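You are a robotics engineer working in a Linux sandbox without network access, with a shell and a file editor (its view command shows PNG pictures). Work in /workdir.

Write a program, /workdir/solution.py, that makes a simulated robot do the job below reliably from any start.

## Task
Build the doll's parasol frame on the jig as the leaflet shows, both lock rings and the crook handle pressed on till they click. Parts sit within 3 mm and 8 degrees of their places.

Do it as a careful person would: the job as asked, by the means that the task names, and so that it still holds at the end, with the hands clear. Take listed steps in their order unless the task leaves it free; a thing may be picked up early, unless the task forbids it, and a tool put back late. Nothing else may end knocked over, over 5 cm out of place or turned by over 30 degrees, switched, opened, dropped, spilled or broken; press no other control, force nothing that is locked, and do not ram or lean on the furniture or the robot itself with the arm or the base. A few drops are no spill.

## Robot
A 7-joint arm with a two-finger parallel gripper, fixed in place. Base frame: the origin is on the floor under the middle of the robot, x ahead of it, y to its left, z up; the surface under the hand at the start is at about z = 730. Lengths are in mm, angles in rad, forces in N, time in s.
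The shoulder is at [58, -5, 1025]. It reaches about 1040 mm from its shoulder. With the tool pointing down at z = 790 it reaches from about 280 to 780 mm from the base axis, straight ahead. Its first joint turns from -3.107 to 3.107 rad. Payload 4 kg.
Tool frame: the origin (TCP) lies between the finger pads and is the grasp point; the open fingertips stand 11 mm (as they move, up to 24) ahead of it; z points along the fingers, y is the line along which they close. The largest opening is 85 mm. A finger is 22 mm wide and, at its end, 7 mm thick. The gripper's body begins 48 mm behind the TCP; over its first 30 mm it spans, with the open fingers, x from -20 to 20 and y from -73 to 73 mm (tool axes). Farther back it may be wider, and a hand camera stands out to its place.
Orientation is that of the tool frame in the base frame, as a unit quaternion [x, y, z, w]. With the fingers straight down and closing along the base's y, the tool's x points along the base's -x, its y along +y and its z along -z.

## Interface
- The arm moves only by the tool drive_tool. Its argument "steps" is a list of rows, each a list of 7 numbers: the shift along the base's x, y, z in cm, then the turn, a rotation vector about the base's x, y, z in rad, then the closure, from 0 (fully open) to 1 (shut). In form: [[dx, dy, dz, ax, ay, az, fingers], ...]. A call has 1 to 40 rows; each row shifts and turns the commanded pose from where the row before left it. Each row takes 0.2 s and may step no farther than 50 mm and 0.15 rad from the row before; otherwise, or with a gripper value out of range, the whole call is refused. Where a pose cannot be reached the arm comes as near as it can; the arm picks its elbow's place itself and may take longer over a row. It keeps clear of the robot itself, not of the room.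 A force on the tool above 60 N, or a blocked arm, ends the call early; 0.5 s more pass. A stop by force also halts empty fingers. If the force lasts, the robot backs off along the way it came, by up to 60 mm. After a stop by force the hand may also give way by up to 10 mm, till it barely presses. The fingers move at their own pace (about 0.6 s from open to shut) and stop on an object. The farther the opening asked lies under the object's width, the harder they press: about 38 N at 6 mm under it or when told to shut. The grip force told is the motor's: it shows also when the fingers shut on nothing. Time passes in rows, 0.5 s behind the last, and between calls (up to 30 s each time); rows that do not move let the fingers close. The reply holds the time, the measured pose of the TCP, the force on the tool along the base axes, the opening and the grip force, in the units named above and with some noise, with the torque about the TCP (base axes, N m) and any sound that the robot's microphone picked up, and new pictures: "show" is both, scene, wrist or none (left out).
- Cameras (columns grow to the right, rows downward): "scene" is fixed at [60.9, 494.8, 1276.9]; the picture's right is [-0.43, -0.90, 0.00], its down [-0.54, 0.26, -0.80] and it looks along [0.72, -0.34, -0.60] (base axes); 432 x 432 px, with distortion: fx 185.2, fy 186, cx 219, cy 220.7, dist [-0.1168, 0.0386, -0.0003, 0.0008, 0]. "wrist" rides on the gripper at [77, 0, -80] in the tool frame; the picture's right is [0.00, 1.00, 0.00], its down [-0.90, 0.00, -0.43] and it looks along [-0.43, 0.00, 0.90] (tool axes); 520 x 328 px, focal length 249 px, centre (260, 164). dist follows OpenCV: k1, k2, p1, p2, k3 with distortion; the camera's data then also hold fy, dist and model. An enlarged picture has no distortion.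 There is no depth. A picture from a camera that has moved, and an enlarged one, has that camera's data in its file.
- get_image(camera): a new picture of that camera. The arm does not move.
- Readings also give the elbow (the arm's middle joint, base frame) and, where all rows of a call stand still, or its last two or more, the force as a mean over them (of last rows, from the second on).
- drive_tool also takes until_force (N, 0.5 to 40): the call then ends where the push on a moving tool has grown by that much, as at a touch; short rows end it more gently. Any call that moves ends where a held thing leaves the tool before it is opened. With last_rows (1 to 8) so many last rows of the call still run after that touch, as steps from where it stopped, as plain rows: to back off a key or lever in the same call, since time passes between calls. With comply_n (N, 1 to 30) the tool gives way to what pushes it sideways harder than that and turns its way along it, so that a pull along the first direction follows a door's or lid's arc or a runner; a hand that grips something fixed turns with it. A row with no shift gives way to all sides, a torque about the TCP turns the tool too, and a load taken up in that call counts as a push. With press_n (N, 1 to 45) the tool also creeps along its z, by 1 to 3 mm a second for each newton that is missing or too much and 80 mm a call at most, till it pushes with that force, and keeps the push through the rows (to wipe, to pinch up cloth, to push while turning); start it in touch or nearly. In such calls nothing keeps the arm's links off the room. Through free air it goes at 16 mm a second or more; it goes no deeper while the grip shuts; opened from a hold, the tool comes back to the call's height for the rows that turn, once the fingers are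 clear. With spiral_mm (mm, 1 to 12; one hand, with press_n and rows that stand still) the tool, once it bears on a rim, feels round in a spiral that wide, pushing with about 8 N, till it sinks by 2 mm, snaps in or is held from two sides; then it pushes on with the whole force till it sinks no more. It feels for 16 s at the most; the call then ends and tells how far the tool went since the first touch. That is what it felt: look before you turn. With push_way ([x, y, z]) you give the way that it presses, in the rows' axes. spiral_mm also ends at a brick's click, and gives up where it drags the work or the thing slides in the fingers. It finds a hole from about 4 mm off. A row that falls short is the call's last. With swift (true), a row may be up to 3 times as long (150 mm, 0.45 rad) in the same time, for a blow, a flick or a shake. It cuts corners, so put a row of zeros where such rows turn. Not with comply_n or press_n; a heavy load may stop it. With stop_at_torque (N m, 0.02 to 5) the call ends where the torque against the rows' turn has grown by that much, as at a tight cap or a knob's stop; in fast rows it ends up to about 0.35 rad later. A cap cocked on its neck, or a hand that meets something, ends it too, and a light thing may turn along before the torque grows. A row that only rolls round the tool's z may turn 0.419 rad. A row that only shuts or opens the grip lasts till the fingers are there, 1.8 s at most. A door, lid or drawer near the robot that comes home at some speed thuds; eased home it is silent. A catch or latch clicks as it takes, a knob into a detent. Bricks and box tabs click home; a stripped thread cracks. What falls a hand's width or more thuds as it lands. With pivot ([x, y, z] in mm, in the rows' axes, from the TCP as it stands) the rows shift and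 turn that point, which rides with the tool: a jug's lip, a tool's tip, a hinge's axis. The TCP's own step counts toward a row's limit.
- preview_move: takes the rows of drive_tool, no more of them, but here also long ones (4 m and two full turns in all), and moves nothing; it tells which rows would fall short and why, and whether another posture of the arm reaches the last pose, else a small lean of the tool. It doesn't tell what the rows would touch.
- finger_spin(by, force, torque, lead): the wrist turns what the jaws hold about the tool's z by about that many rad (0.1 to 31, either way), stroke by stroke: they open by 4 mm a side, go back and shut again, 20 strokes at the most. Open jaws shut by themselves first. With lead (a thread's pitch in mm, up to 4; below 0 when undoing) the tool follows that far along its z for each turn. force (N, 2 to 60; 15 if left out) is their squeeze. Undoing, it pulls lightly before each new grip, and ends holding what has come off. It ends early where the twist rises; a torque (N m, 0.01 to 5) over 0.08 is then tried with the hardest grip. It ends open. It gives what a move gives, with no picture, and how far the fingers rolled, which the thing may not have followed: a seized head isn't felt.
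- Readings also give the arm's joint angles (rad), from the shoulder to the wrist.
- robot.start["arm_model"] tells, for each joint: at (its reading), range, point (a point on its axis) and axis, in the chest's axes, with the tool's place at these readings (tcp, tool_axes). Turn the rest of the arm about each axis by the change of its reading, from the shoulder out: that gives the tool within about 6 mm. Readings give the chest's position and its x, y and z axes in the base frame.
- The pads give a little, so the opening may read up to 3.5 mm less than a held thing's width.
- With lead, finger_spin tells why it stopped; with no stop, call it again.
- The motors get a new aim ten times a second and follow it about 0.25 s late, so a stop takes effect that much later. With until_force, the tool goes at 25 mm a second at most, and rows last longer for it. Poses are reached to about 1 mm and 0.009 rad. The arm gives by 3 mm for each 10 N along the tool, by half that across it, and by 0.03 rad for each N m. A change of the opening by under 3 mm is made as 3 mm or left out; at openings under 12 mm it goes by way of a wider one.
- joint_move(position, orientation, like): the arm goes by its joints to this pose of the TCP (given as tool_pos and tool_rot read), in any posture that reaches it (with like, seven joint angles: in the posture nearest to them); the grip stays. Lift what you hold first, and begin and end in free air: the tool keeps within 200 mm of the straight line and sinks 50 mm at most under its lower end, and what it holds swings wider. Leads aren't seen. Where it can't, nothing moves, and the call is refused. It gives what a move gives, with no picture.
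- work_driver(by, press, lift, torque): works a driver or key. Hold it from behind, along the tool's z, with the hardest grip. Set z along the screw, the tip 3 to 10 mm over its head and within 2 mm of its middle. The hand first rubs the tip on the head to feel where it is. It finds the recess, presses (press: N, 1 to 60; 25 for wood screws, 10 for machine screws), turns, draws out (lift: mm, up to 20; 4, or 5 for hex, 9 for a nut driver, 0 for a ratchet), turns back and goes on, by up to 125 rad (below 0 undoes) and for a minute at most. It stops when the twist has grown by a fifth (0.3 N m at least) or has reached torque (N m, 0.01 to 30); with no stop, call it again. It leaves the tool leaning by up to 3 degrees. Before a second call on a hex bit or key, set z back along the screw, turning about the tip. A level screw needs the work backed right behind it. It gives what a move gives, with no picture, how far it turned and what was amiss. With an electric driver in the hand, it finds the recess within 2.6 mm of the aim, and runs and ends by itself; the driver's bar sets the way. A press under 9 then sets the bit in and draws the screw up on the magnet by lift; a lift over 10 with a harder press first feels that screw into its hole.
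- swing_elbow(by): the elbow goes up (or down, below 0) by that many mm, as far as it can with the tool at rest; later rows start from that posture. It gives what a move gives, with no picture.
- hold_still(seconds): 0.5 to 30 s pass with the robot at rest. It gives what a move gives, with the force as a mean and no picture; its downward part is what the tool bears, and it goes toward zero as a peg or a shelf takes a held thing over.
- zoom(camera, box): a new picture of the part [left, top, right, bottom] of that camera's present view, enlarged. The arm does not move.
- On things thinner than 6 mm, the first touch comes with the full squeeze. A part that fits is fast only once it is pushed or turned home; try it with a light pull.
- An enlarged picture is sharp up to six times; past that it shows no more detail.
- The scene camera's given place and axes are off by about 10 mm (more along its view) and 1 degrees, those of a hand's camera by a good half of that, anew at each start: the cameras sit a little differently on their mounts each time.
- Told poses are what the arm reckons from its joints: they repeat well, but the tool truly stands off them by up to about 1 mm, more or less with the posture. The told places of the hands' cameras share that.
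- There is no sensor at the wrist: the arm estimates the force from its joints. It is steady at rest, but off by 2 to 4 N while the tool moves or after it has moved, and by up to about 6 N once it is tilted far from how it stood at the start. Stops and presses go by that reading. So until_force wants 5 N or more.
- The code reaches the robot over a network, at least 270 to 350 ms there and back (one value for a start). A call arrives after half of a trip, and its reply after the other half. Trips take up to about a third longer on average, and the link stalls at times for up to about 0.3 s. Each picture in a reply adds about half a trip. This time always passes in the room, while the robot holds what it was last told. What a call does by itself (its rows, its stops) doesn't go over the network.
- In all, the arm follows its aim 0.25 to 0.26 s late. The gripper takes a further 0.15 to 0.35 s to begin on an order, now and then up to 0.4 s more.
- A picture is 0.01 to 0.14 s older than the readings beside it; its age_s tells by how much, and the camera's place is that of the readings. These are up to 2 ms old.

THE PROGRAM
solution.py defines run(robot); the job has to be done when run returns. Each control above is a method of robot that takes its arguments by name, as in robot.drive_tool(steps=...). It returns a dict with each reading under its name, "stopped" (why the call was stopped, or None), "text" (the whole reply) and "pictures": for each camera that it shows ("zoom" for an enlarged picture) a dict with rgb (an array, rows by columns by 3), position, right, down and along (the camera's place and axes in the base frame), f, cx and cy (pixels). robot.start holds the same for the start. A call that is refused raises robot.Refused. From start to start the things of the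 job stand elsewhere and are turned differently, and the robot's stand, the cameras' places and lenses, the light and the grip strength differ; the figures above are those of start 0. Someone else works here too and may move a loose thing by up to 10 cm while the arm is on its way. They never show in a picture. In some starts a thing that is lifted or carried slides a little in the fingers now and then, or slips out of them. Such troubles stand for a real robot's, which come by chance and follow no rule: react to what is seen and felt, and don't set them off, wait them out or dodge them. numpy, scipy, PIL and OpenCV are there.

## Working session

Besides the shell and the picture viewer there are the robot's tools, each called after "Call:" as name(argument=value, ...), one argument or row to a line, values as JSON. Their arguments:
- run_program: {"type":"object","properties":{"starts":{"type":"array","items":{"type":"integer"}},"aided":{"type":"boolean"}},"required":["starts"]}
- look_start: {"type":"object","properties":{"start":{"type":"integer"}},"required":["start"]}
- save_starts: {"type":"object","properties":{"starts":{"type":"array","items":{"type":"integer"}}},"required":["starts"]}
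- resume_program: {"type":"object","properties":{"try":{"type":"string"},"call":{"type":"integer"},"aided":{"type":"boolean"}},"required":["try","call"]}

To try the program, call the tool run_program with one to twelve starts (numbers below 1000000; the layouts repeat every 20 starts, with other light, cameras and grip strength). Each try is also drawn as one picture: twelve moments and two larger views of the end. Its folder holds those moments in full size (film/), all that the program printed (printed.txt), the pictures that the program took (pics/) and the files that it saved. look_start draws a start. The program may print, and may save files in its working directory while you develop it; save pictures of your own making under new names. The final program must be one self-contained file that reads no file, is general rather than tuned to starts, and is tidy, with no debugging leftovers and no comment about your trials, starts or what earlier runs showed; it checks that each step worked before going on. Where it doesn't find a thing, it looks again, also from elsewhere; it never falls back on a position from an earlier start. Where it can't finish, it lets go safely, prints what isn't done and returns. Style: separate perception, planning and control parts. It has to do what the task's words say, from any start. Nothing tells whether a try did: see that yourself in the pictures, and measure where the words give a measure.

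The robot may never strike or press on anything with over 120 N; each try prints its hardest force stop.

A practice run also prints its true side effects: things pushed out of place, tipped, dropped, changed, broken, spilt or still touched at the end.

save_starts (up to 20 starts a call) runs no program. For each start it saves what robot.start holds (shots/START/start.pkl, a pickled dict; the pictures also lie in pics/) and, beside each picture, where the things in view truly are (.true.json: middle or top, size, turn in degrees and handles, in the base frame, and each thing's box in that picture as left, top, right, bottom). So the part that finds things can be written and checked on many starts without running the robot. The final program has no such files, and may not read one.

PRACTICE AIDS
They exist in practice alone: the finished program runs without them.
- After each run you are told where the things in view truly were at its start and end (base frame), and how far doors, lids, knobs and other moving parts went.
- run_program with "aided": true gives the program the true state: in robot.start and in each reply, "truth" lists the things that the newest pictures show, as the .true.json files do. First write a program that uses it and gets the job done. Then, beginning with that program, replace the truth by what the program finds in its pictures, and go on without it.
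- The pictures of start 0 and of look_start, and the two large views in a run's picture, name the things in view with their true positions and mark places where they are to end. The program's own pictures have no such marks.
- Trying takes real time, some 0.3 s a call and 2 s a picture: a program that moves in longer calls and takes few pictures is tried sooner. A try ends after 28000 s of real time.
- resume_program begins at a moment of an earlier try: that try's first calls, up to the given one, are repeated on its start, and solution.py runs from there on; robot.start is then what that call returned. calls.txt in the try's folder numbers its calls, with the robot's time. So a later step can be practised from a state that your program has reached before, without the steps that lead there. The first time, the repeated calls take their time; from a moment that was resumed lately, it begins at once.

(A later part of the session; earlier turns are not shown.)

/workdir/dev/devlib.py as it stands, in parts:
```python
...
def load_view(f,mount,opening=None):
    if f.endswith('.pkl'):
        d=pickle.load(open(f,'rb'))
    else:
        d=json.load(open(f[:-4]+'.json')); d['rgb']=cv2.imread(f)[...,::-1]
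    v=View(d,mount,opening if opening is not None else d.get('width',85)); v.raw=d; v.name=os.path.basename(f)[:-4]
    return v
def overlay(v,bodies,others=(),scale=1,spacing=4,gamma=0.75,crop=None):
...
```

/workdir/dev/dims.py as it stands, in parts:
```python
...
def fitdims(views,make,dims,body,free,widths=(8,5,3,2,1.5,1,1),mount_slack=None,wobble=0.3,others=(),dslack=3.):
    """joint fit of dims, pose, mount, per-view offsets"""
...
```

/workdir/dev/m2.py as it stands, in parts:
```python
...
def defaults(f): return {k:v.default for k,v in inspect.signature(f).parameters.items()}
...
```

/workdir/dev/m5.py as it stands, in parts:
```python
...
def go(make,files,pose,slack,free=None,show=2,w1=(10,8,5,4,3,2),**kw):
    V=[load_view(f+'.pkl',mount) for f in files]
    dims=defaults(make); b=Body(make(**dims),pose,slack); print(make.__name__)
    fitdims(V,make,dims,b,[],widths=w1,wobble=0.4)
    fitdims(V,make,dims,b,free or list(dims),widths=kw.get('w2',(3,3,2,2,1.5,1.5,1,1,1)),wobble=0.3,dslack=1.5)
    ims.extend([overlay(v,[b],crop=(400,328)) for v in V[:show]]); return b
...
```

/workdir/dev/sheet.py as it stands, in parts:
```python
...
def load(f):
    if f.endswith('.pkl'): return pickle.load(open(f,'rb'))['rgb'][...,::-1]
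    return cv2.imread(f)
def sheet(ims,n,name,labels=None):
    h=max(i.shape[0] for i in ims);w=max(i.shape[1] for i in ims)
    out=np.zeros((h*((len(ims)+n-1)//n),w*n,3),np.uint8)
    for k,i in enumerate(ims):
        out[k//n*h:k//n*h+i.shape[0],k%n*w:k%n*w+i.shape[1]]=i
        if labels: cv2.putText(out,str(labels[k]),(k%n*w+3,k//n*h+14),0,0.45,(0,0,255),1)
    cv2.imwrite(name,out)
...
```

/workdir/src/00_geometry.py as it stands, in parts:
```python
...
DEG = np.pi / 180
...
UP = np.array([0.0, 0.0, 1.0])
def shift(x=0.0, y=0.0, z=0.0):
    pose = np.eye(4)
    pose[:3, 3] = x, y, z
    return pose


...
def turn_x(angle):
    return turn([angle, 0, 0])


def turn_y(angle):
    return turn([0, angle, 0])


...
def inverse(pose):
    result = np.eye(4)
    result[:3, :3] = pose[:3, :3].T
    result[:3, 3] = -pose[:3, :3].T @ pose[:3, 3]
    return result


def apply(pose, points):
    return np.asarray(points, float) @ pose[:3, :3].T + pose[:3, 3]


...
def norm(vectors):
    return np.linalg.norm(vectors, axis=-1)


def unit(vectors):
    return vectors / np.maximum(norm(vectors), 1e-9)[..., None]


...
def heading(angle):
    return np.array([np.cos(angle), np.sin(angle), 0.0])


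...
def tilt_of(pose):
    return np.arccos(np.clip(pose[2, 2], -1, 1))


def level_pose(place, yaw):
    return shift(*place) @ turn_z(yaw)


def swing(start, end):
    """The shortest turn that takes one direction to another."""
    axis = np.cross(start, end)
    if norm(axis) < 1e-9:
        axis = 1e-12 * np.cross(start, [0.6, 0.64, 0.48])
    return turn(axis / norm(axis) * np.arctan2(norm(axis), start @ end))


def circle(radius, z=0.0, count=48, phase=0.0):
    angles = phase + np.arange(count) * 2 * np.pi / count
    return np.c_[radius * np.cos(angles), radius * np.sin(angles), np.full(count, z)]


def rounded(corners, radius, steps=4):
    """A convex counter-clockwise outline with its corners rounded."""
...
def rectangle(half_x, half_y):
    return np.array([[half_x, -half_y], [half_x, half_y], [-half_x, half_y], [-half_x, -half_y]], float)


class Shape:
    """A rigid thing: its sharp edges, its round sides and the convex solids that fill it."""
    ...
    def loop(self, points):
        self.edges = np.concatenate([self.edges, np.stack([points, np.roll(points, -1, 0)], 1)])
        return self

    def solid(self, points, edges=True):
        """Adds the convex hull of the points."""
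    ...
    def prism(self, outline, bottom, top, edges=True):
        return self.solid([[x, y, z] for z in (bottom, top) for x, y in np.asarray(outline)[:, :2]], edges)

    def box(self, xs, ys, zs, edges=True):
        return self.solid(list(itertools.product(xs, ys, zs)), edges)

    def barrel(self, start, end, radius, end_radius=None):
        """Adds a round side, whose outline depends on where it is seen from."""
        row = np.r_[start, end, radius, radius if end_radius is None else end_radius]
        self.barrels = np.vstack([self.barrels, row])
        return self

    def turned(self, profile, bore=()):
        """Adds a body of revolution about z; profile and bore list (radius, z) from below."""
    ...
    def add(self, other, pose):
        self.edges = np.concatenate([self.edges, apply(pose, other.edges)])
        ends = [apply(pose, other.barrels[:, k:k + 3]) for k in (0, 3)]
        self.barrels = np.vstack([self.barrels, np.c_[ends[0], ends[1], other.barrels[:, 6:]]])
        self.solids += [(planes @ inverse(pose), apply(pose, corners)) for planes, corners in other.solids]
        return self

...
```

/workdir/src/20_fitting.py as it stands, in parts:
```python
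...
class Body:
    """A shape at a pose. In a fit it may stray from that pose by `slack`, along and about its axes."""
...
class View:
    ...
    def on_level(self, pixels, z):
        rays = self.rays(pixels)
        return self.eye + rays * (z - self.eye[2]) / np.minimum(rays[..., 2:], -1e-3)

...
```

View /workdir/dev/s1.png

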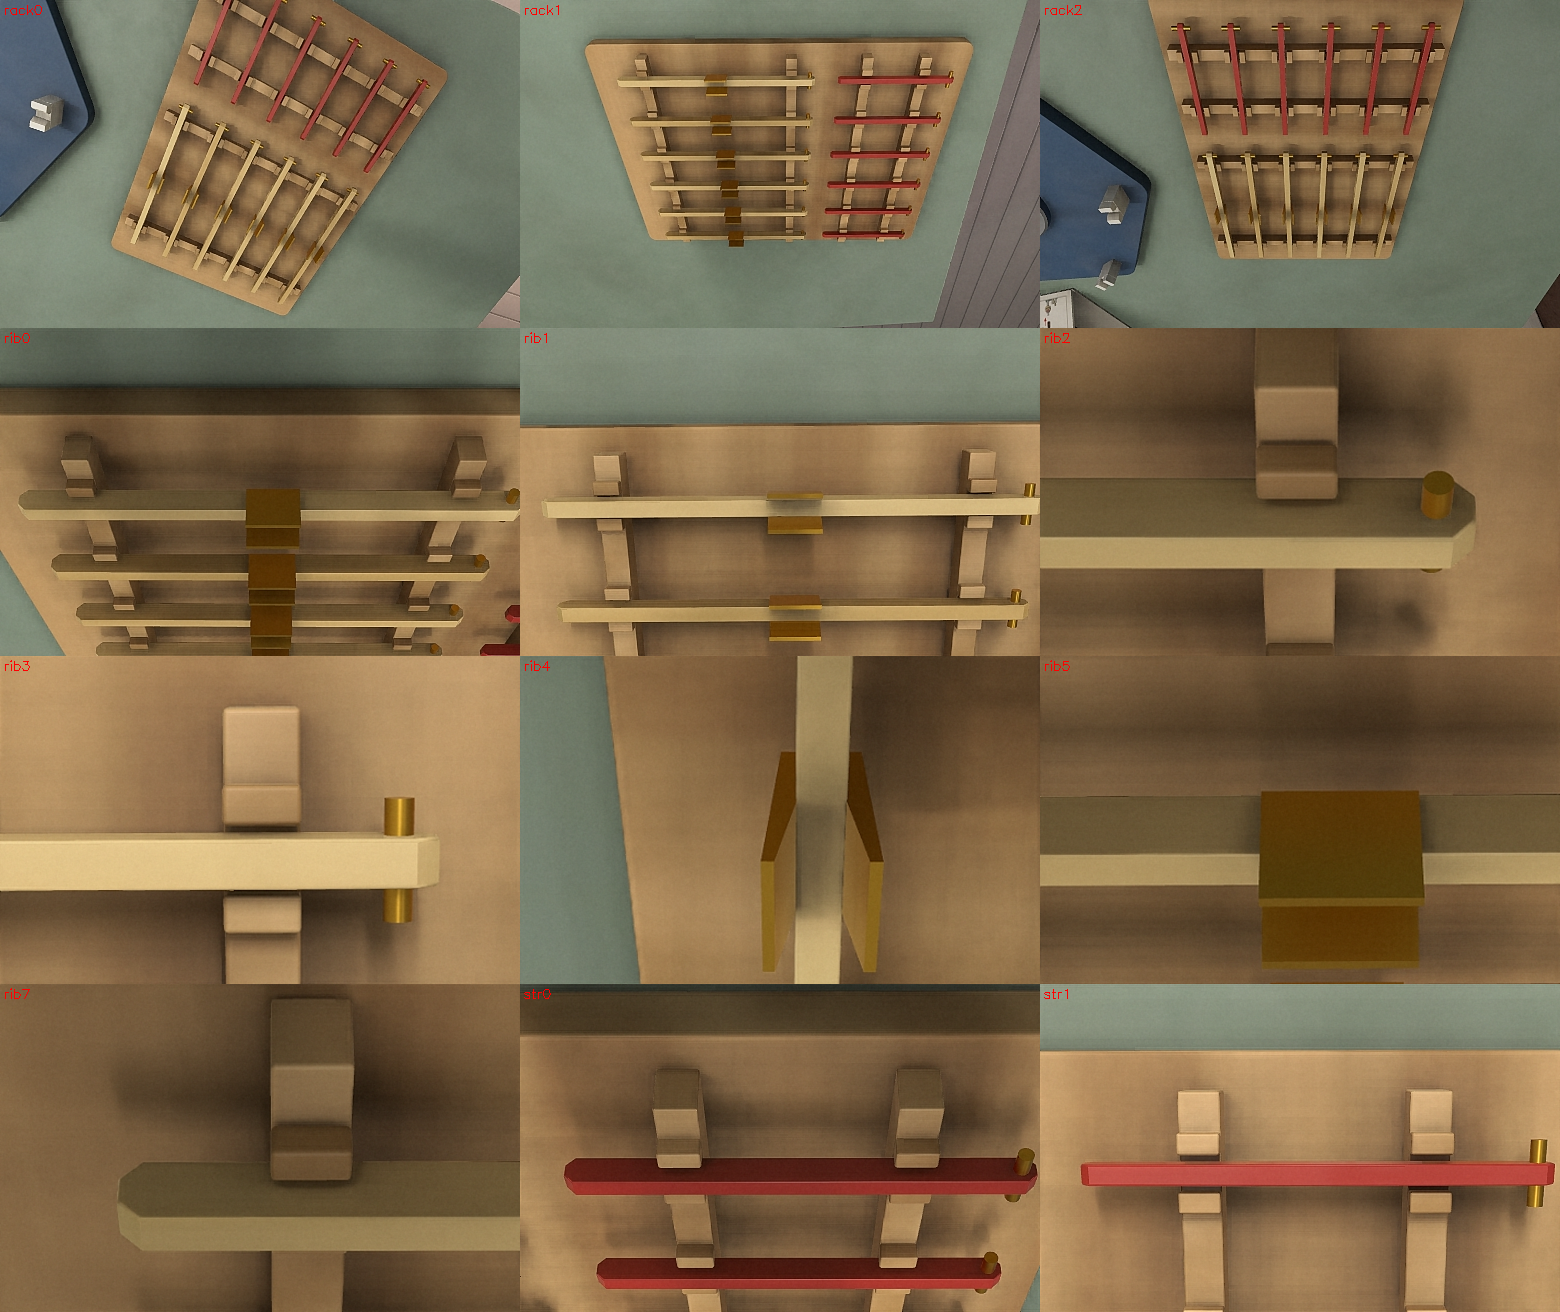

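View /workdir/dev/s.png

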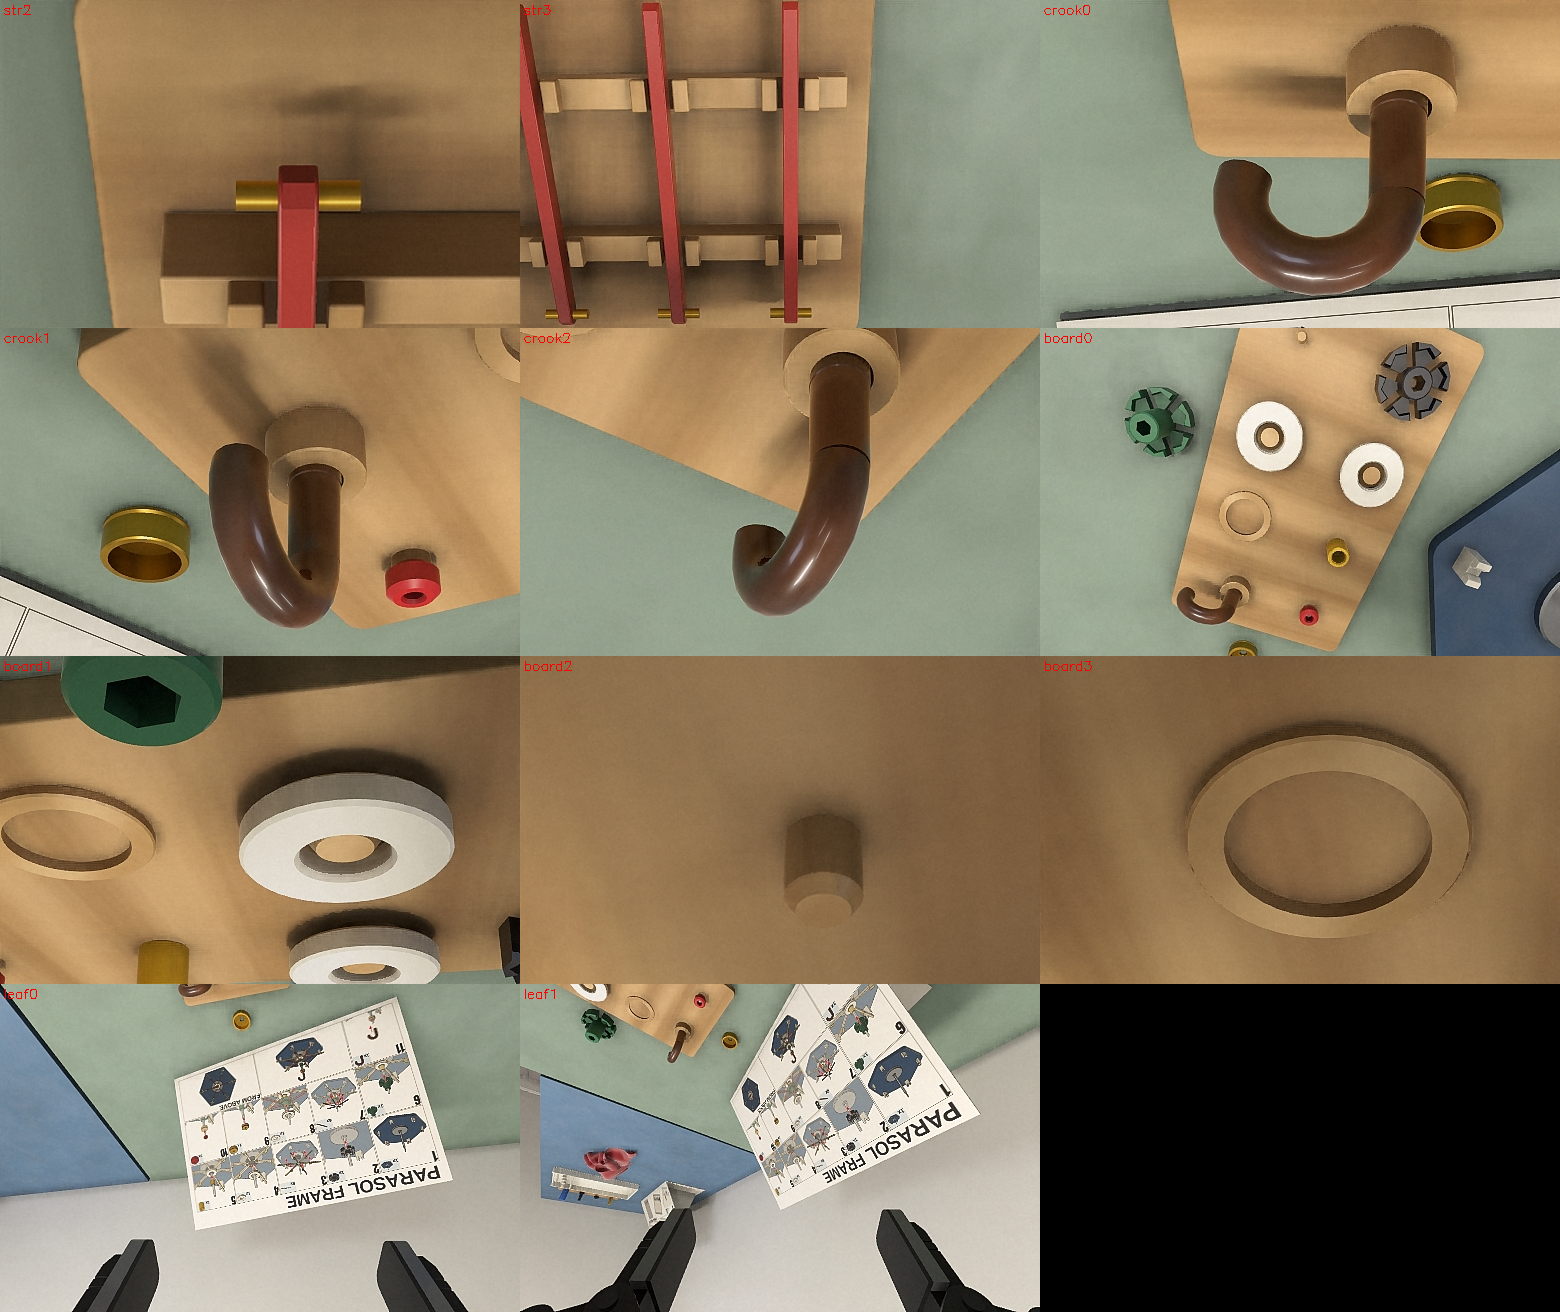

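```bash
cd /workdir; cat dev/m1.py | head -30; cat dev/m2.py | head -30; cat > dev/m8.py <<'EOF'
from m5 import *
R='runs/010_start10/'
def rib(x0=-4,x1=148,w=2.5,h=3,e=1.8,pr=1.5,pl=6,c0=66,c1=82,cb=-3,w0=2.3,cw=4.7,cz=13,ct=1.2):
    s=Shape().solid([(x,y,z) for y in(-w,w) for x,z in ((x0,h-e),(x0,e-h),(x0+e,h),(x0+e,-h),(x1,h-e),(x1,e-h),(x1-e,h),(x1-e,-h))])
    s.add(Shape().turned([(pr,-pl),(pr,pl)]),turn_x(np.pi/2))
    for g in (1,-1): s.solid([(x,g*y,z) for x in (c0,c1) for y,z in ((w0,cb),(w0+ct,cb),(cw+ct,cz),(cw,cz))])
    return s
yaw=-6.5*DEG
p=np.array([581.5,405.9,755])-72*heading(yaw)
b=go(rib,[R+'rib%d'%k for k in (0,1,2,3,4,5,7)],level_pose(p,yaw),(3,3,0.3,.02,.003,.02),show=7,w1=(20,15,10,8,5,4,3),w2=(8,6,4,3,3,2,2,1.5,1.5,1,1))
p=np.array([443.5,420.9,755])-41.6*heading(yaw)
b2=go(stretcher,[R+'str%d'%k for k in (0,1,2,3)],level_pose(p,yaw),(3,3,0.3,.02,.003,.02),show=4,w1=(20,15,10,8,5,4,3),w2=(8,6,4,3,3,2,2,1.5,1.5,1,1))
pickle.dump((b.pose,b2.pose),open('dev/rods10.pkl','wb'))
print(inverse(b2.pose)@b.pose)
sheet(ims,4,'dev/s.png')
EOF
python3 dev/m8.py
```

```text
from dims import *
import devlib
def hand(opening):
    s=Shape(); tip=11+13.5*(1-(opening/85)**2.5)
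    for sg in (1,-1): s.box((-11,11),(sg*opening/2,sg*(opening/2+8)),(tip-38,tip),False); s.box((-19,19),(sg*opening/2+sg*2,sg*(opening/2+25)),(-60,tip-36),False)
    return s
devlib.hand_shape=hand
def jig(R=165,cr=20,t=12,dr=45,dz=21,dc=1.5,kr=8,kz=27,af=8,sz=170,tr=3,tz=200,tc=1,fr=135,ft=5,fw=12,fz=38,fs=3.2,fo=6,ftop=48):
    s=Shape().prism(rounded(circle(R,0,6)[:,:2],cr),0,t)
    s.turned([(dr,t),(dr,dz-dc),(dr-dc,dz)]).turned([(kr,dz),(kr,kz)]).prism(circle(af/2/np.cos(np.pi/6),0,6,np.pi/6),kz,sz).turned([(tr,sz),(tr,tz-tc),(tr-tc,tz)])
    f=Shape().box((fr-ft,fr+ft),(-fw,fw),(t,fz))
    for g in (1,-1): f.solid([[x,g*y,z] for x in (fr-ft,fr+ft) for y,z in ((fs,fz),(fw,fz),(fw,ftop),(fo,ftop))])
    for k in range(6): s.add(f,turn_z(k*SIXTH))
    return s
if __name__=='__main__':
    import inspect
    dims={k:v.default for k,v in inspect.signature(jig).parameters.items()}
    mount=Body(None,NOMINAL_MOUNT.copy())
    D='runs/008_start10/'
    V=[load_view(D+f'jig{k}.pkl',mount) for k in range(5)]
    b=Body(jig(),level_pose([552,170,730],-90*DEG),(3,3,0,0,0,.02))
    fitdims(V,jig,dims,b,['R','dr','fr','fw','fz','ftop','dz'],widths=(8,6,4,3,2,1.5,1,1),mount_slack=[5,5,5,.01,.01,.01])
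    print(twist_between(NOMINAL_MOUNT,mount.pose)*[1,1,1,57,57,57])
    V2=[load_view(D+f'{k}.pkl',mount) for k in ('stick0','stick1','foot0','fork0','fork1','fork2')]
    sheet([overlay(v,[b]) for v in V[1:4]+V2],3,'dev/s.png')
from m1 import *
import inspect
def defaults(f): return {k:v.default for k,v in inspect.signature(f).parameters.items()}
if __name__=='__main__':
    dims=defaults(jig); dims.update(t=16,dr=50,dz=26,dc=2,kz=32,fw=11,fz=42,ftop=52,fo=5.5)
    mount=Body(None,nudged(NOMINAL_MOUNT,np.array([-2.34,-3.82,-0.82,0.006,-0.004,0.003])))
    D='runs/008_start10/'
    V=[load_view(D+f'jig{k}.pkl',mount) for k in range(5)]
    V2=[load_view(D+f'{k}.pkl',mount) for k in ('stick0','stick1','stick2','foot0','fork0','fork1','fork2')]
    b=Body(jig(),level_pose([552,170,730],-90*DEG),(3,3,0,0,0,.02))
    w=fitdims(V+V2,jig,dims,b,[k for k in dims if k not in('tz',)],widths=(10,8,6,4,3,2,1.5,1,1,1),mount_slack=[5,5,5,.01,.01,.01],wobble=0.5)
    print(twist_between(NOMINAL_MOUNT,mount.pose)*[1,1,1,57,57,57]); print(w*[1,1,1,57,57,57])
    pickle.dump(mount.pose,open('dev/mount10.pkl','wb'))
    sheet([overlay(v,[b],crop=(360,328)) for v in V[1:2]+V2],4,'dev/s.png')
rib
score 0.74 pos [509.03 413.69 755.5 ] rot [ 0.54 -0.15 -6.4 ] 
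score 0.83 pos [508.78 413.31 755.58] rot [-0.04 -0.   -6.37] x0=-4.01(0.03) x1=149.24(0.23) w=2.50(0.01) h=3.82(0.01) e=2.41(0.03) pr=1.50(0.01) pl=6.23(0.02) c0=65.72(0.15) c1=81.90(0.16) cb=-5.29(0.08) w0=0.14(0.07) cw=4.58(0.01) cz=12.04(0.03) ct=1.29(0.02)
stretcher
score 0.91 pos [402.87 425.72 754.97] rot [ 1.51 -0.07 -6.34] 
score 0.81 pos [403.57 425.7  754.99] rot [ 2.46 -0.14 -6.4 ] x0=-3.93(0.03) x1=85.37(0.13) w=1.95(0.01) h=2.92(0.01) e=1.75(0.02) pr=-0.00(0.01) pl=6.00(1.50)
[[  1.    -0.    -0.   105.94]
 [  0.     1.     0.04  -0.55]
 [ -0.    -0.04   1.     0.6 ]
 [  0.     0.     0.     1.  ]]
```

View /workdir/dev/s.png

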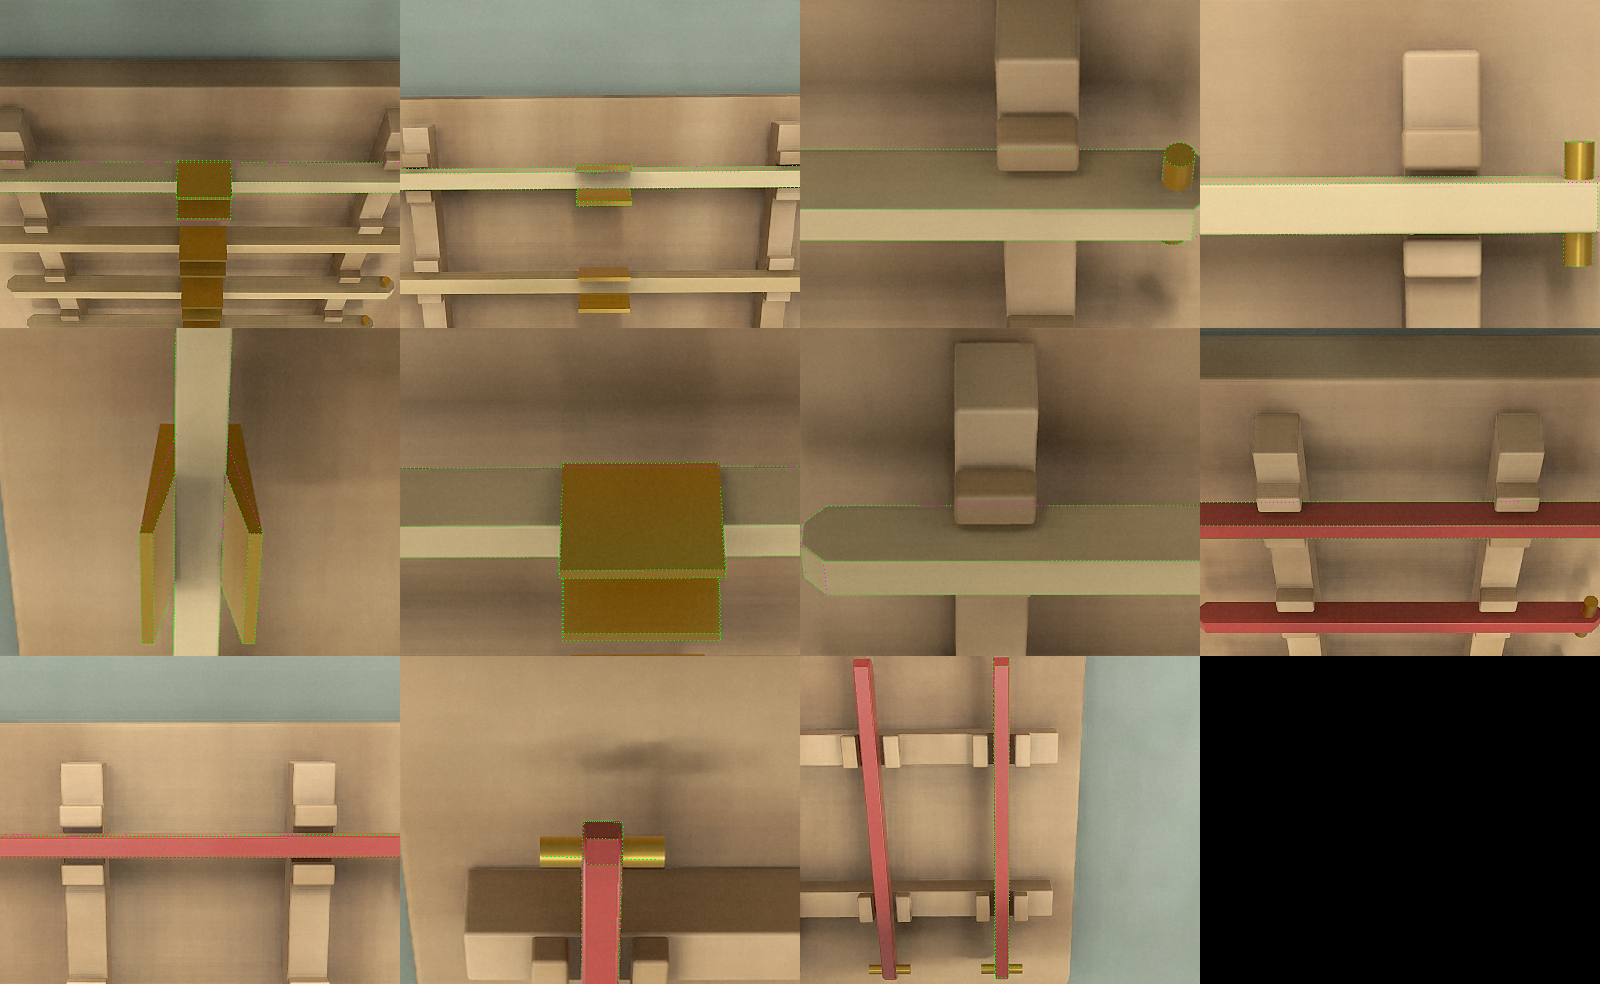

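```bash
cd /workdir; cat > dev/m9.py <<'EOF'
from m5 import *
R='runs/010_start10/'
pr,ps=pickle.load(open('dev/rods10.pkl','rb'))
F=level_pose([543.5,494.9,730],-6.4*DEG)
print((inverse(F)@pr)[:3,3],(inverse(F)@ps)[:3,3])
def rack(hx=150,hy=112,t=10,r0=-113,r1=-67,r2=-13,r3=104,hw=4,rl=100,rz=22,b0=3.3,b1=6.8,bz=26.5):
    s=Shape().prism(rounded(rectangle(hx,hy),8,3),0,t)
    for r in (r0,r1,r2,r3):
        s.box((r-hw,r+hw),(-rl,rl),(t,rz))
        for k in range(6):
            for g in (1,-1): s.box((r-hw,r+hw),((k-2.5)*34+g*b0,(k-2.5)*34+g*b1),(rz,bz))
    return s
V=[load_view(R+f+'.pkl',mount) for f in ('rack0','rack1','rack2','rib0','rib1','rib3','str0','str1','str2','str3')]
dims=defaults(rack); b=Body(rack(**dims),F,(1,1,0,0,0,0.01))
if len(sys.argv)>1:
    fitdims(V,rack,dims,b,['hx','hy','r0','r1','r2','r3','rl'],widths=(15,10,8,5,4),wobble=0.3,dslack=4)
    fitdims(V,rack,dims,b,list(dims),widths=(5,4,3,2,1.5,1.5),wobble=0.3,dslack=2)
sheet([overlay(v,[b]) for v in V[:9]],3,'dev/s.png')
EOF
python3 dev/m9.py 1
```

```text
[-25.41 -84.95  25.58] [-131.35  -84.37   24.99]
score 0.79 pos [546.95 494.85 730.  ] rot [ 0.    0.   -6.42] hx=147.02(0.28) hy=107.30(0.06) r0=-115.50(0.28) r1=-71.49(0.29) r2=-13.64(0.30) r3=101.73(0.31) rl=99.82(0.06)
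score 0.75 pos [546.73 494.86 730.  ] rot [ 0.    0.   -6.37] hx=146.78(0.13) hy=107.51(0.03) t=11.23(0.06) r0=-115.38(0.13) r1=-71.24(0.13) r2=-13.24(0.14) r3=102.10(0.14) hw=3.94(0.01) rl=100.01(0.03) rz=21.32(0.06) b0=3.63(0.02) b1=7.37(0.02) bz=25.37(0.07)
```

View /workdir/dev/s.png

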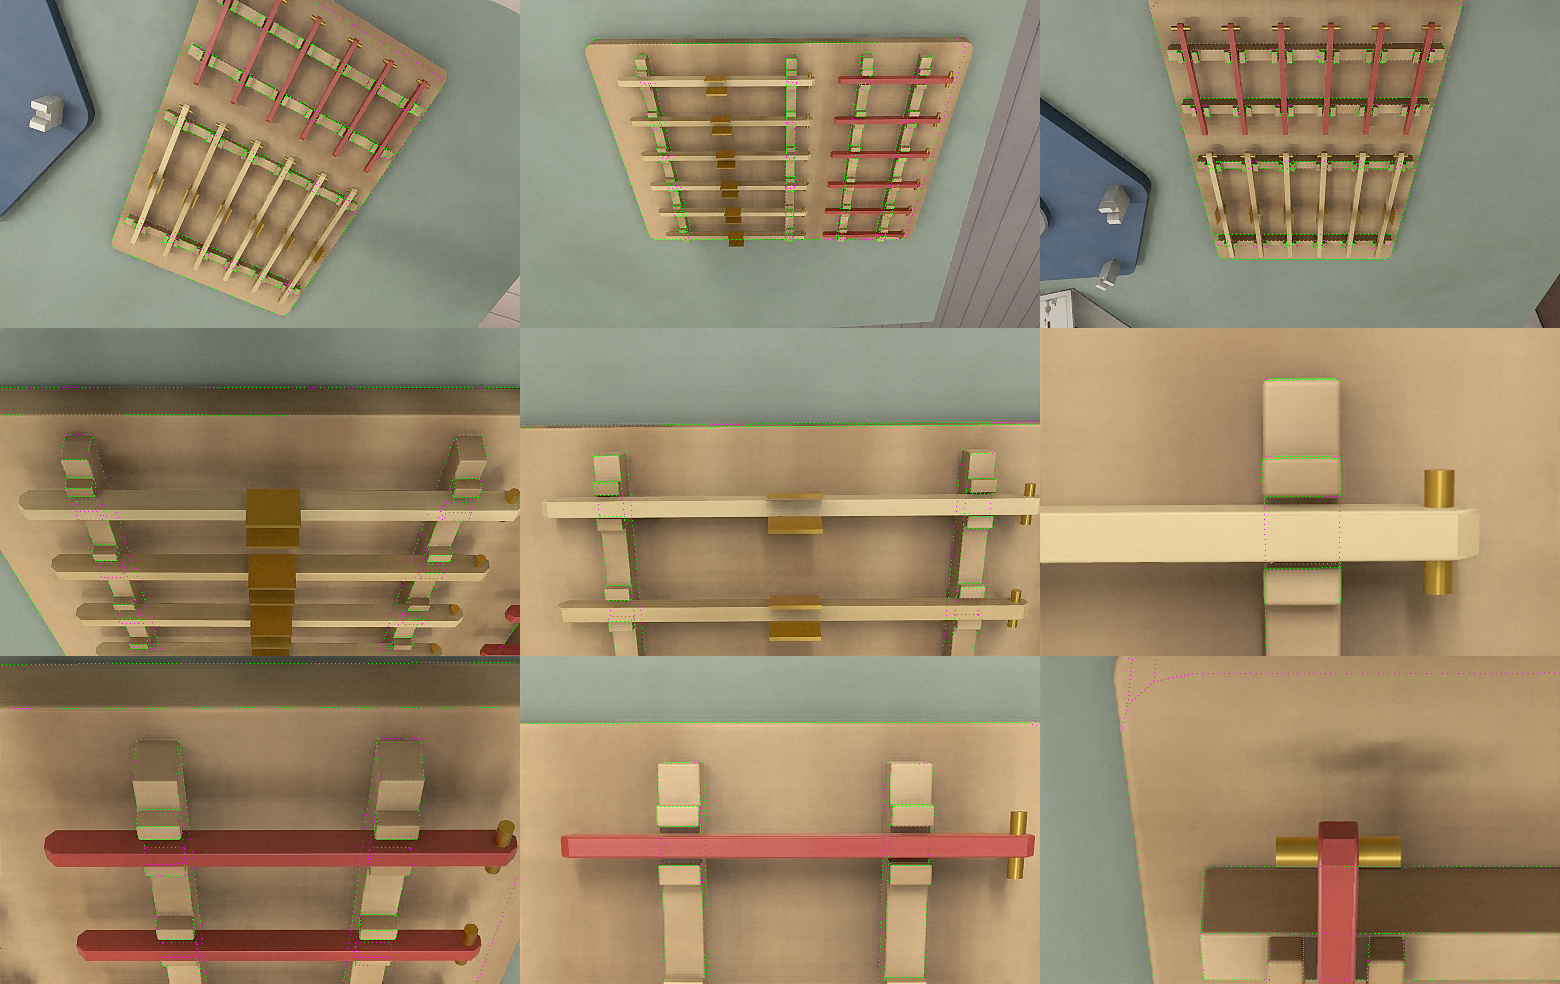

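```bash
cd /workdir; cat > dev/m10.py <<'EOF'
from m5 import *
R='runs/010_start10/'
def crook(r=6.9,rt=6.9,z1=40,z2=40.5,R=19.8,sw=3.3):
    s=Shape().barrel([0,0,14.5],[0,0,z1],r).loop(circle(r,z1))
    P=[np.array([R-R*np.cos(a),0,z2+R*np.sin(a)]) for a in np.linspace(0,sw,19)]
    for a,b in zip(P,P[1:]):
        s.barrel(a,b,rt)
        ring=apply(swing(UP,unit(b-a)),circle(rt-0.4,0,8)); s.solid(np.vstack([a+ring,b+ring]),False)
    s.solid(np.vstack([circle(r-0.3,z,10) for z in (0,z1)]),False)
    return s.loop(P[-1]+apply(turn_y(sw),circle(rt)))
b=go(crook,[R+'crook0',R+'crook1',R+'crook2',D+'crook0',D+'crook1',D+'crook2',D5+'crook_obl'],level_pose([651.5,-143,742],-np.pi/2)@turn_y(3*DEG),(3,3,0.05,.02,.05,.05),show=7,w1=(15,12,10,8,5),w2=(8,6,5,4,3,2,1.5,1))
print(b.pose, tilt_of(b.pose)/DEG)
def board(hx=85,hy=145,t=12,sx=30,sy=105,sr=13,sz=26,si=7.6,pr=4,pz=22,cr=20,ci=15.7,cz=15):
    s=Shape().prism(rounded(rectangle(hx,hy),8,3),0,t)
    s.add(Shape().turned([(sr,t),(sr,sz)],[(si,t),(si,sz)]),shift(sx,sy))
    s.add(Shape().turned([(pr,t),(pr,pz-1),(pr-1,pz)]),shift(42,-105))
    s.add(Shape().turned([(cr,t),(cr,cz)],[(ci,t),(ci,cz)]),shift(42,35))
    return s
b=go(board,[R+'crook0',R+'crook1',R+'crook2',R+'board0',R+'board1',R+'board2',R+'board3'],level_pose([546.5,-114,730],-np.pi/2),(1,1,0,0,0,.01),show=7,w1=(8,5,4),w2=(10,8,6,5,4,3,2,1.5,1))
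sheet(ims,4,'dev/s.png')
EOF
python3 dev/m10.py 1; grep -h -i -A12 "crook" shots/19/pics/*scene.true.json | head -40; python3 - <<'EOF'
import json,glob
for n in range(20):
    for f in glob.glob(f'/workdir/shots/{n}/pics/*.true.json'):
        d=json.load(open(f))
        for t in (d if isinstance(d,list) else d.get('things',d)):
            if 'leaflet' in str(t): print(n,t)
EOF
```

```text
crook
score 0.74 pos [ 652.86 -142.19  741.97] rot [  4.55   4.41 -93.56] 
score 0.75 pos [ 652.54 -143.76  741.81] rot [  2.85   2.65 -89.88] r=6.54(0.01) rt=6.36(0.01) z1=40.15(0.20) z2=40.16(0.20) R=18.13(0.02) sw=3.71(0.03)
[[   0.      1.     -0.    652.54]
 [  -1.      0.     -0.06 -143.76]
 [  -0.06    0.      1.    741.81]
 [   0.      0.      0.      1.  ]] 3.5023739685915913
board
score 0.75 pos [ 546.15 -115.34  730.  ] rot [  0.     0.   -89.75] 
score 0.70 pos [ 546.63 -115.12  730.  ] rot [  0.    0.  -89.8] hx=84.75(0.07) hy=144.37(0.10) t=12.37(0.08) sx=29.83(0.06) sy=104.74(0.08) sr=13.33(0.02) sz=26.15(0.09) si=7.05(0.03) pr=3.90(0.01) pz=21.53(0.08) cr=21.62(0.03) ci=16.10(0.03) cz=12.39(0.09)
{"time_s": 0.0, "things": [{"name": "short black notch", "centre": [407.0, -197.0, 742.0], "size": [50.0, 51.0, 24.0], "yaw": 103.0, "tilt": 0, "foot_top_z": [730.0, 754.0], "box": [232, 246, 244, 258]}, {"name": "yellow stop sleeve", "centre": [582.0, -23.0, 753.0], "size": [17.0, 18.0, 22.0], "yaw": -90.0, "tilt": 0, "foot_top_z": [742.0, 764.0]}, {"name": "tall green runner", "centre": [718.0, -61.0, 752.0], "size": [50.0, 51.0, 44.0], "yaw": 25.0, "tilt": 0, "foot_top_z": [730.0, 774.0], "box": [285, 213, 294, 224]}, {"name": "gold tip cup", "centre": [610.0, -190.0, 736.0], "size": [30.0, 30.0, 13.0], "yaw": -172.0, "tilt": 0, "foot_top_z": [730.0, 743.0], "box": [277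, 240, 284, 246]}, {"name": "red collar", "centre": [652.0, -23.0, 751.0], "size": [17.0, 18.0, 11.0], "yaw": -90.0, "tilt": 0, "foot_top_z": [746.0, 757.0]}, {"name": "long bamboo rib", "centre": [596.0, 610.0, 760.0], "size": [152.0, 12.0, 16.0], "yaw": 5.0, "tilt": 0, "foot_top_z": [752.0, 768.0], "box": [223, 153, 243, 157]}, {"name": "long bamboo rib", "centre": [599.0, 576.0, 760.0], "size": [152.0, 12.0, 16.0], "yaw": 5.0, "tilt": 0, "foot_top_z": [752.0, 768.0], "box": [225, 156, 244, 159]}, {"name": "long bamboo rib", "centre": [603.0, 543.0, 760.0], "size": [152.0, 12.0, 16.0], "yaw": 5.0, "tilt": 0, "foot_top_z": [752.0, 768.0], "box": [226, 157, 246, 162]}, {"name": "long bamboo rib", "centre": [606.0, 509.0, 760.0], "size": [152.0, 12.0, 16.0], "yaw": 5.0, "tilt": 0, "foot_top_z": [752.0, 768.0], "box": [228, 160, 249, 164]}, {"name": "long bamboo rib", "centre": [609.0, 475.0, 760.0], "size": [152.0, 12.0, 16.0], "yaw": 5.0, "tilt": 0, "foot_top_z": [752.0, 768.0], "box": [230, 163, 251, 167]}, {"name": "long bamboo rib", "centre": [612.0, 441.0, 760.0], "size": [152.0, 12.0, 16.0], "yaw": 5.0, "tilt": 0, "foot_top_z": [752.0, 768.0], "box": [231, 164, 252, 170]}, {"name": "white lock ring", "centre": [512.0, -23.0, 752.0], "size": [50.0, 50.0, 8.0], "yaw": -90.0, "tilt": 0, "foot_top_z": [748.0, 756.0], "box": [245, 214, 254, 222]}, {"name": "white lock ring", "centre": [512.0, -107.0, 752.0], "size": [50.0, 50.0, 8.0], "yaw": -90.0, "tilt": 0, "foot_top_z": [748.0, 756.0], "box": [249, 226, 260, 235]}, {"name": "crook handle", "centre": [652.0, -115.0, 774.0], "size": [53.0, 14.0, 66.0], "yaw": -90.0, "tilt": 3, "foot_top_z": [740.0, 809.0], "box": [280, 218, 287, 228]}, {"name": "hub board", "centre": [547.0, -65.0, 743.0], "size": [170.0, 290.0, 26.0],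 "yaw": -90.0, "tilt": 0, "foot_top_z": [730.0, 756.0], "box": [226, 209, 292, 244]}, {"name": "frame leaflet", "centre": [893.0, 1.0, 863.0], "size": [420.0, 193.0, 265.0], "yaw": -84.0, "tilt": 0, "foot_top_z": [730.0, 995.0], "box": [278, 144, 376, 241]}]}
19 {'name': 'frame leaflet', 'centre': [893.0, 1.0, 863.0], 'size': [420.0, 193.0, 265.0], 'yaw': -84.0, 'tilt': 0, 'foot_top_z': [730.0, 995.0], 'box': [227, 240, 474, 328]}
19 {'name': 'frame leaflet', 'centre': [893.0, 1.0, 863.0], 'size': [420.0, 193.0, 265.0], 'yaw': -84.0, 'tilt': 0, 'foot_top_z': [730.0, 995.0], 'box': [278, 144, 376, 241]}
```

View /workdir/dev/s.png

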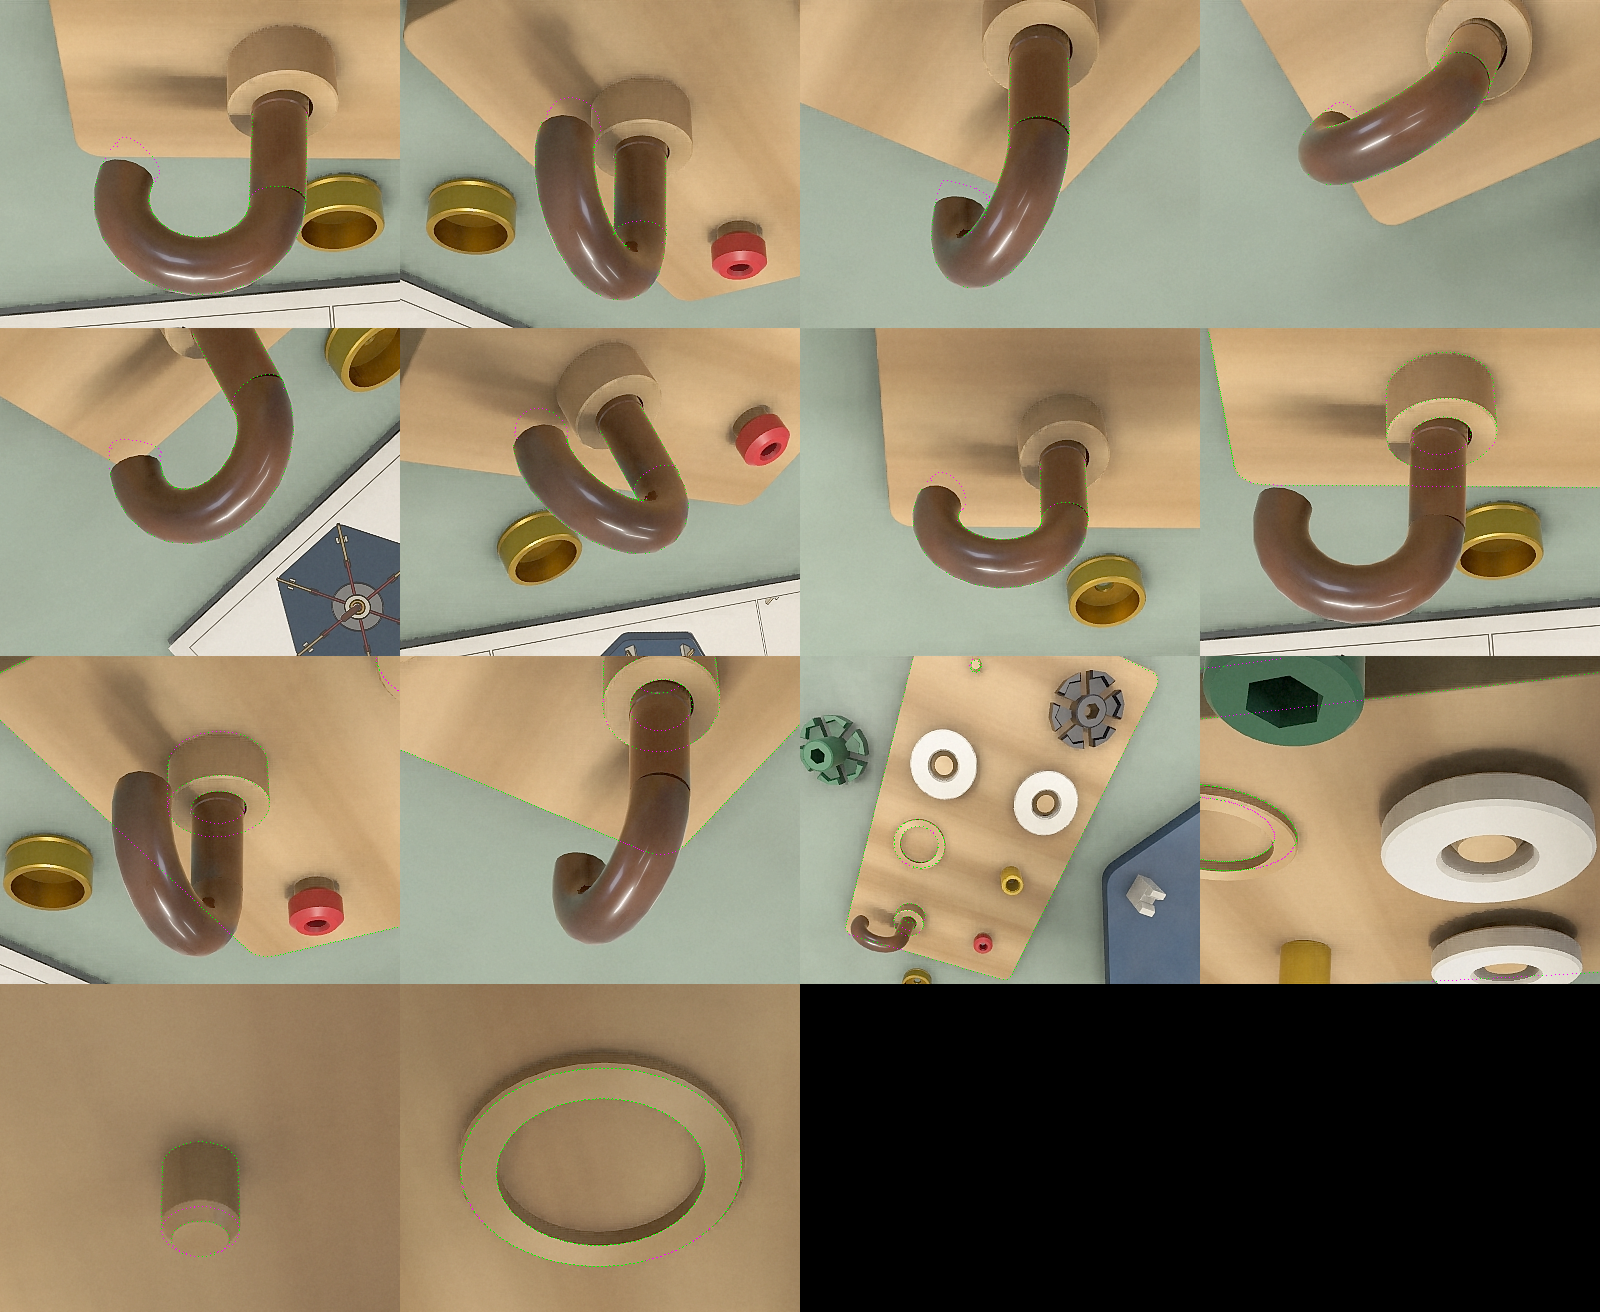

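```bash
cd /workdir
cat > dev/m11.py <<'EOF'
from m5 import *
R='runs/010_start10/'
def crook(r=6.5,rt=6.4,z1=40,z2=40.1,R=18.1,sw=3.4):
    s=Shape().barrel([0,0,14.5],[0,0,z1],r).loop(circle(r,z1))
    P=[np.array([R-R*np.cos(a),0,z2+R*np.sin(a)]) for a in np.linspace(0,sw,19)]
    for a,b in zip(P,P[1:]):
        s.barrel(a,b,rt)
        ring=apply(swing(UP,unit(b-a)),circle(rt-0.4,0,8)); s.solid(np.vstack([a+ring,b+ring]),False)
    s.solid(np.vstack([circle(r-0.3,z,10) for z in (0,z1)]),False)
    return s.loop(P[-1]+apply(turn_y(sw),circle(rt)))
V=[load_view(f+'.pkl',mount) for f in [R+'crook0',R+'crook1',R+'crook2',D+'crook0',D+'crook1',D+'crook2',D5+'crook_obl']]
dims=defaults(crook); b=Body(crook(),level_pose([652.5,-143.8,741.8],-np.pi/2)@turn_y(3.5*DEG),(1,1,.05,.01,.01,.01))
fitdims(V,crook,dims,b,['sw'],widths=(5,4,3,2,1.5,1),dslack=0.1)
# leaflet: corners in leaf0 picture
v=load_view(R+'leaf0.pkl',mount)
lo=v.on_level(np.array([[176,95],[397,13.]]),731); print(lo,norm(lo[0]-lo[1]))
hi=v.on_level(np.array([[195,245],[453,195.]]),995); print(hi,norm(hi[0]-hi[1]), norm((hi-lo)[:,:2]))
EOF
python3 dev/m11.py; sed -n 1,30p runs/010_start10/calls.txt | cut -c1-200; python3 - <<'EOF'
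import pickle
d=pickle.load(open('/workdir/shots/10/start.pkl','rb')); print([k for k in d]); print(d['text'])
EOF
```

```text
score 0.82 pos [ 652.61 -143.63  741.71] rot [  2.89   2.57 -89.78] sw=3.43(0.03)
[[ 826.74 -273.16  731.  ]
 [ 739.29  138.44  731.  ]] 420.7794907299376
[[ 968.87 -243.66  995.  ]
 [ 881.71  167.43  995.  ]] 420.2230800536142 [145.16 145.34]
1 3.0 s drive_tool
2 3.5 s zoom
3 13.6 s joint_move
4 15.1 s drive_tool
5 15.5 s zoom
6 19.5 s drive_tool
7 19.9 s zoom
8 24.1 s drive_tool
9 24.5 s zoom
10 27.3 s drive_tool
11 27.6 s zoom
12 30.2 s drive_tool
13 30.6 s zoom
14 33.4 s drive_tool
15 33.8 s zoom
16 37.9 s drive_tool
17 38.2 s zoom
18 42.2 s drive_tool
19 42.5 s zoom
20 44.8 s drive_tool
21 45.2 s zoom
22 47.7 s drive_tool
23 48.1 s zoom
24 53.3 s joint_move
25 54.7 s drive_tool
26 55.0 s zoom
27 59.1 s drive_tool
28 59.5 s zoom
29 67.2 s drive_tool
30 67.5 s zoom
['stopped', 'text', 'time', 'tool_pos', 'tool_rot', 'force', 'moment', 'width', 'gripper_force', 'joint angles', 'elbow', 'chest position', 'chest axes', 'pictures', 'arm_model']
time: 0.0
tool_pos: [447.4, 105.8, 1081.9]
tool_rot: [0.0, 1.0, 0.0, -0.001]
force: [0.0, 0.0, 0.0]
moment: [0.0, 0.0, 0.0]
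width: 85.1
gripper_force: 0.1
joint angles: [-0.543, 0.469, -1.265, 1.47, 0.445, 1.525, 2.431]
elbow: [213.0, -103.9, 1402.9]
chest position: [-0.0, 0.1, 1024.8]
chest axes: [[1.0, 0.0004, 0.0], [-0.0004, 1.0, 0.0], [0.0, 0.0, 1.0]]
```

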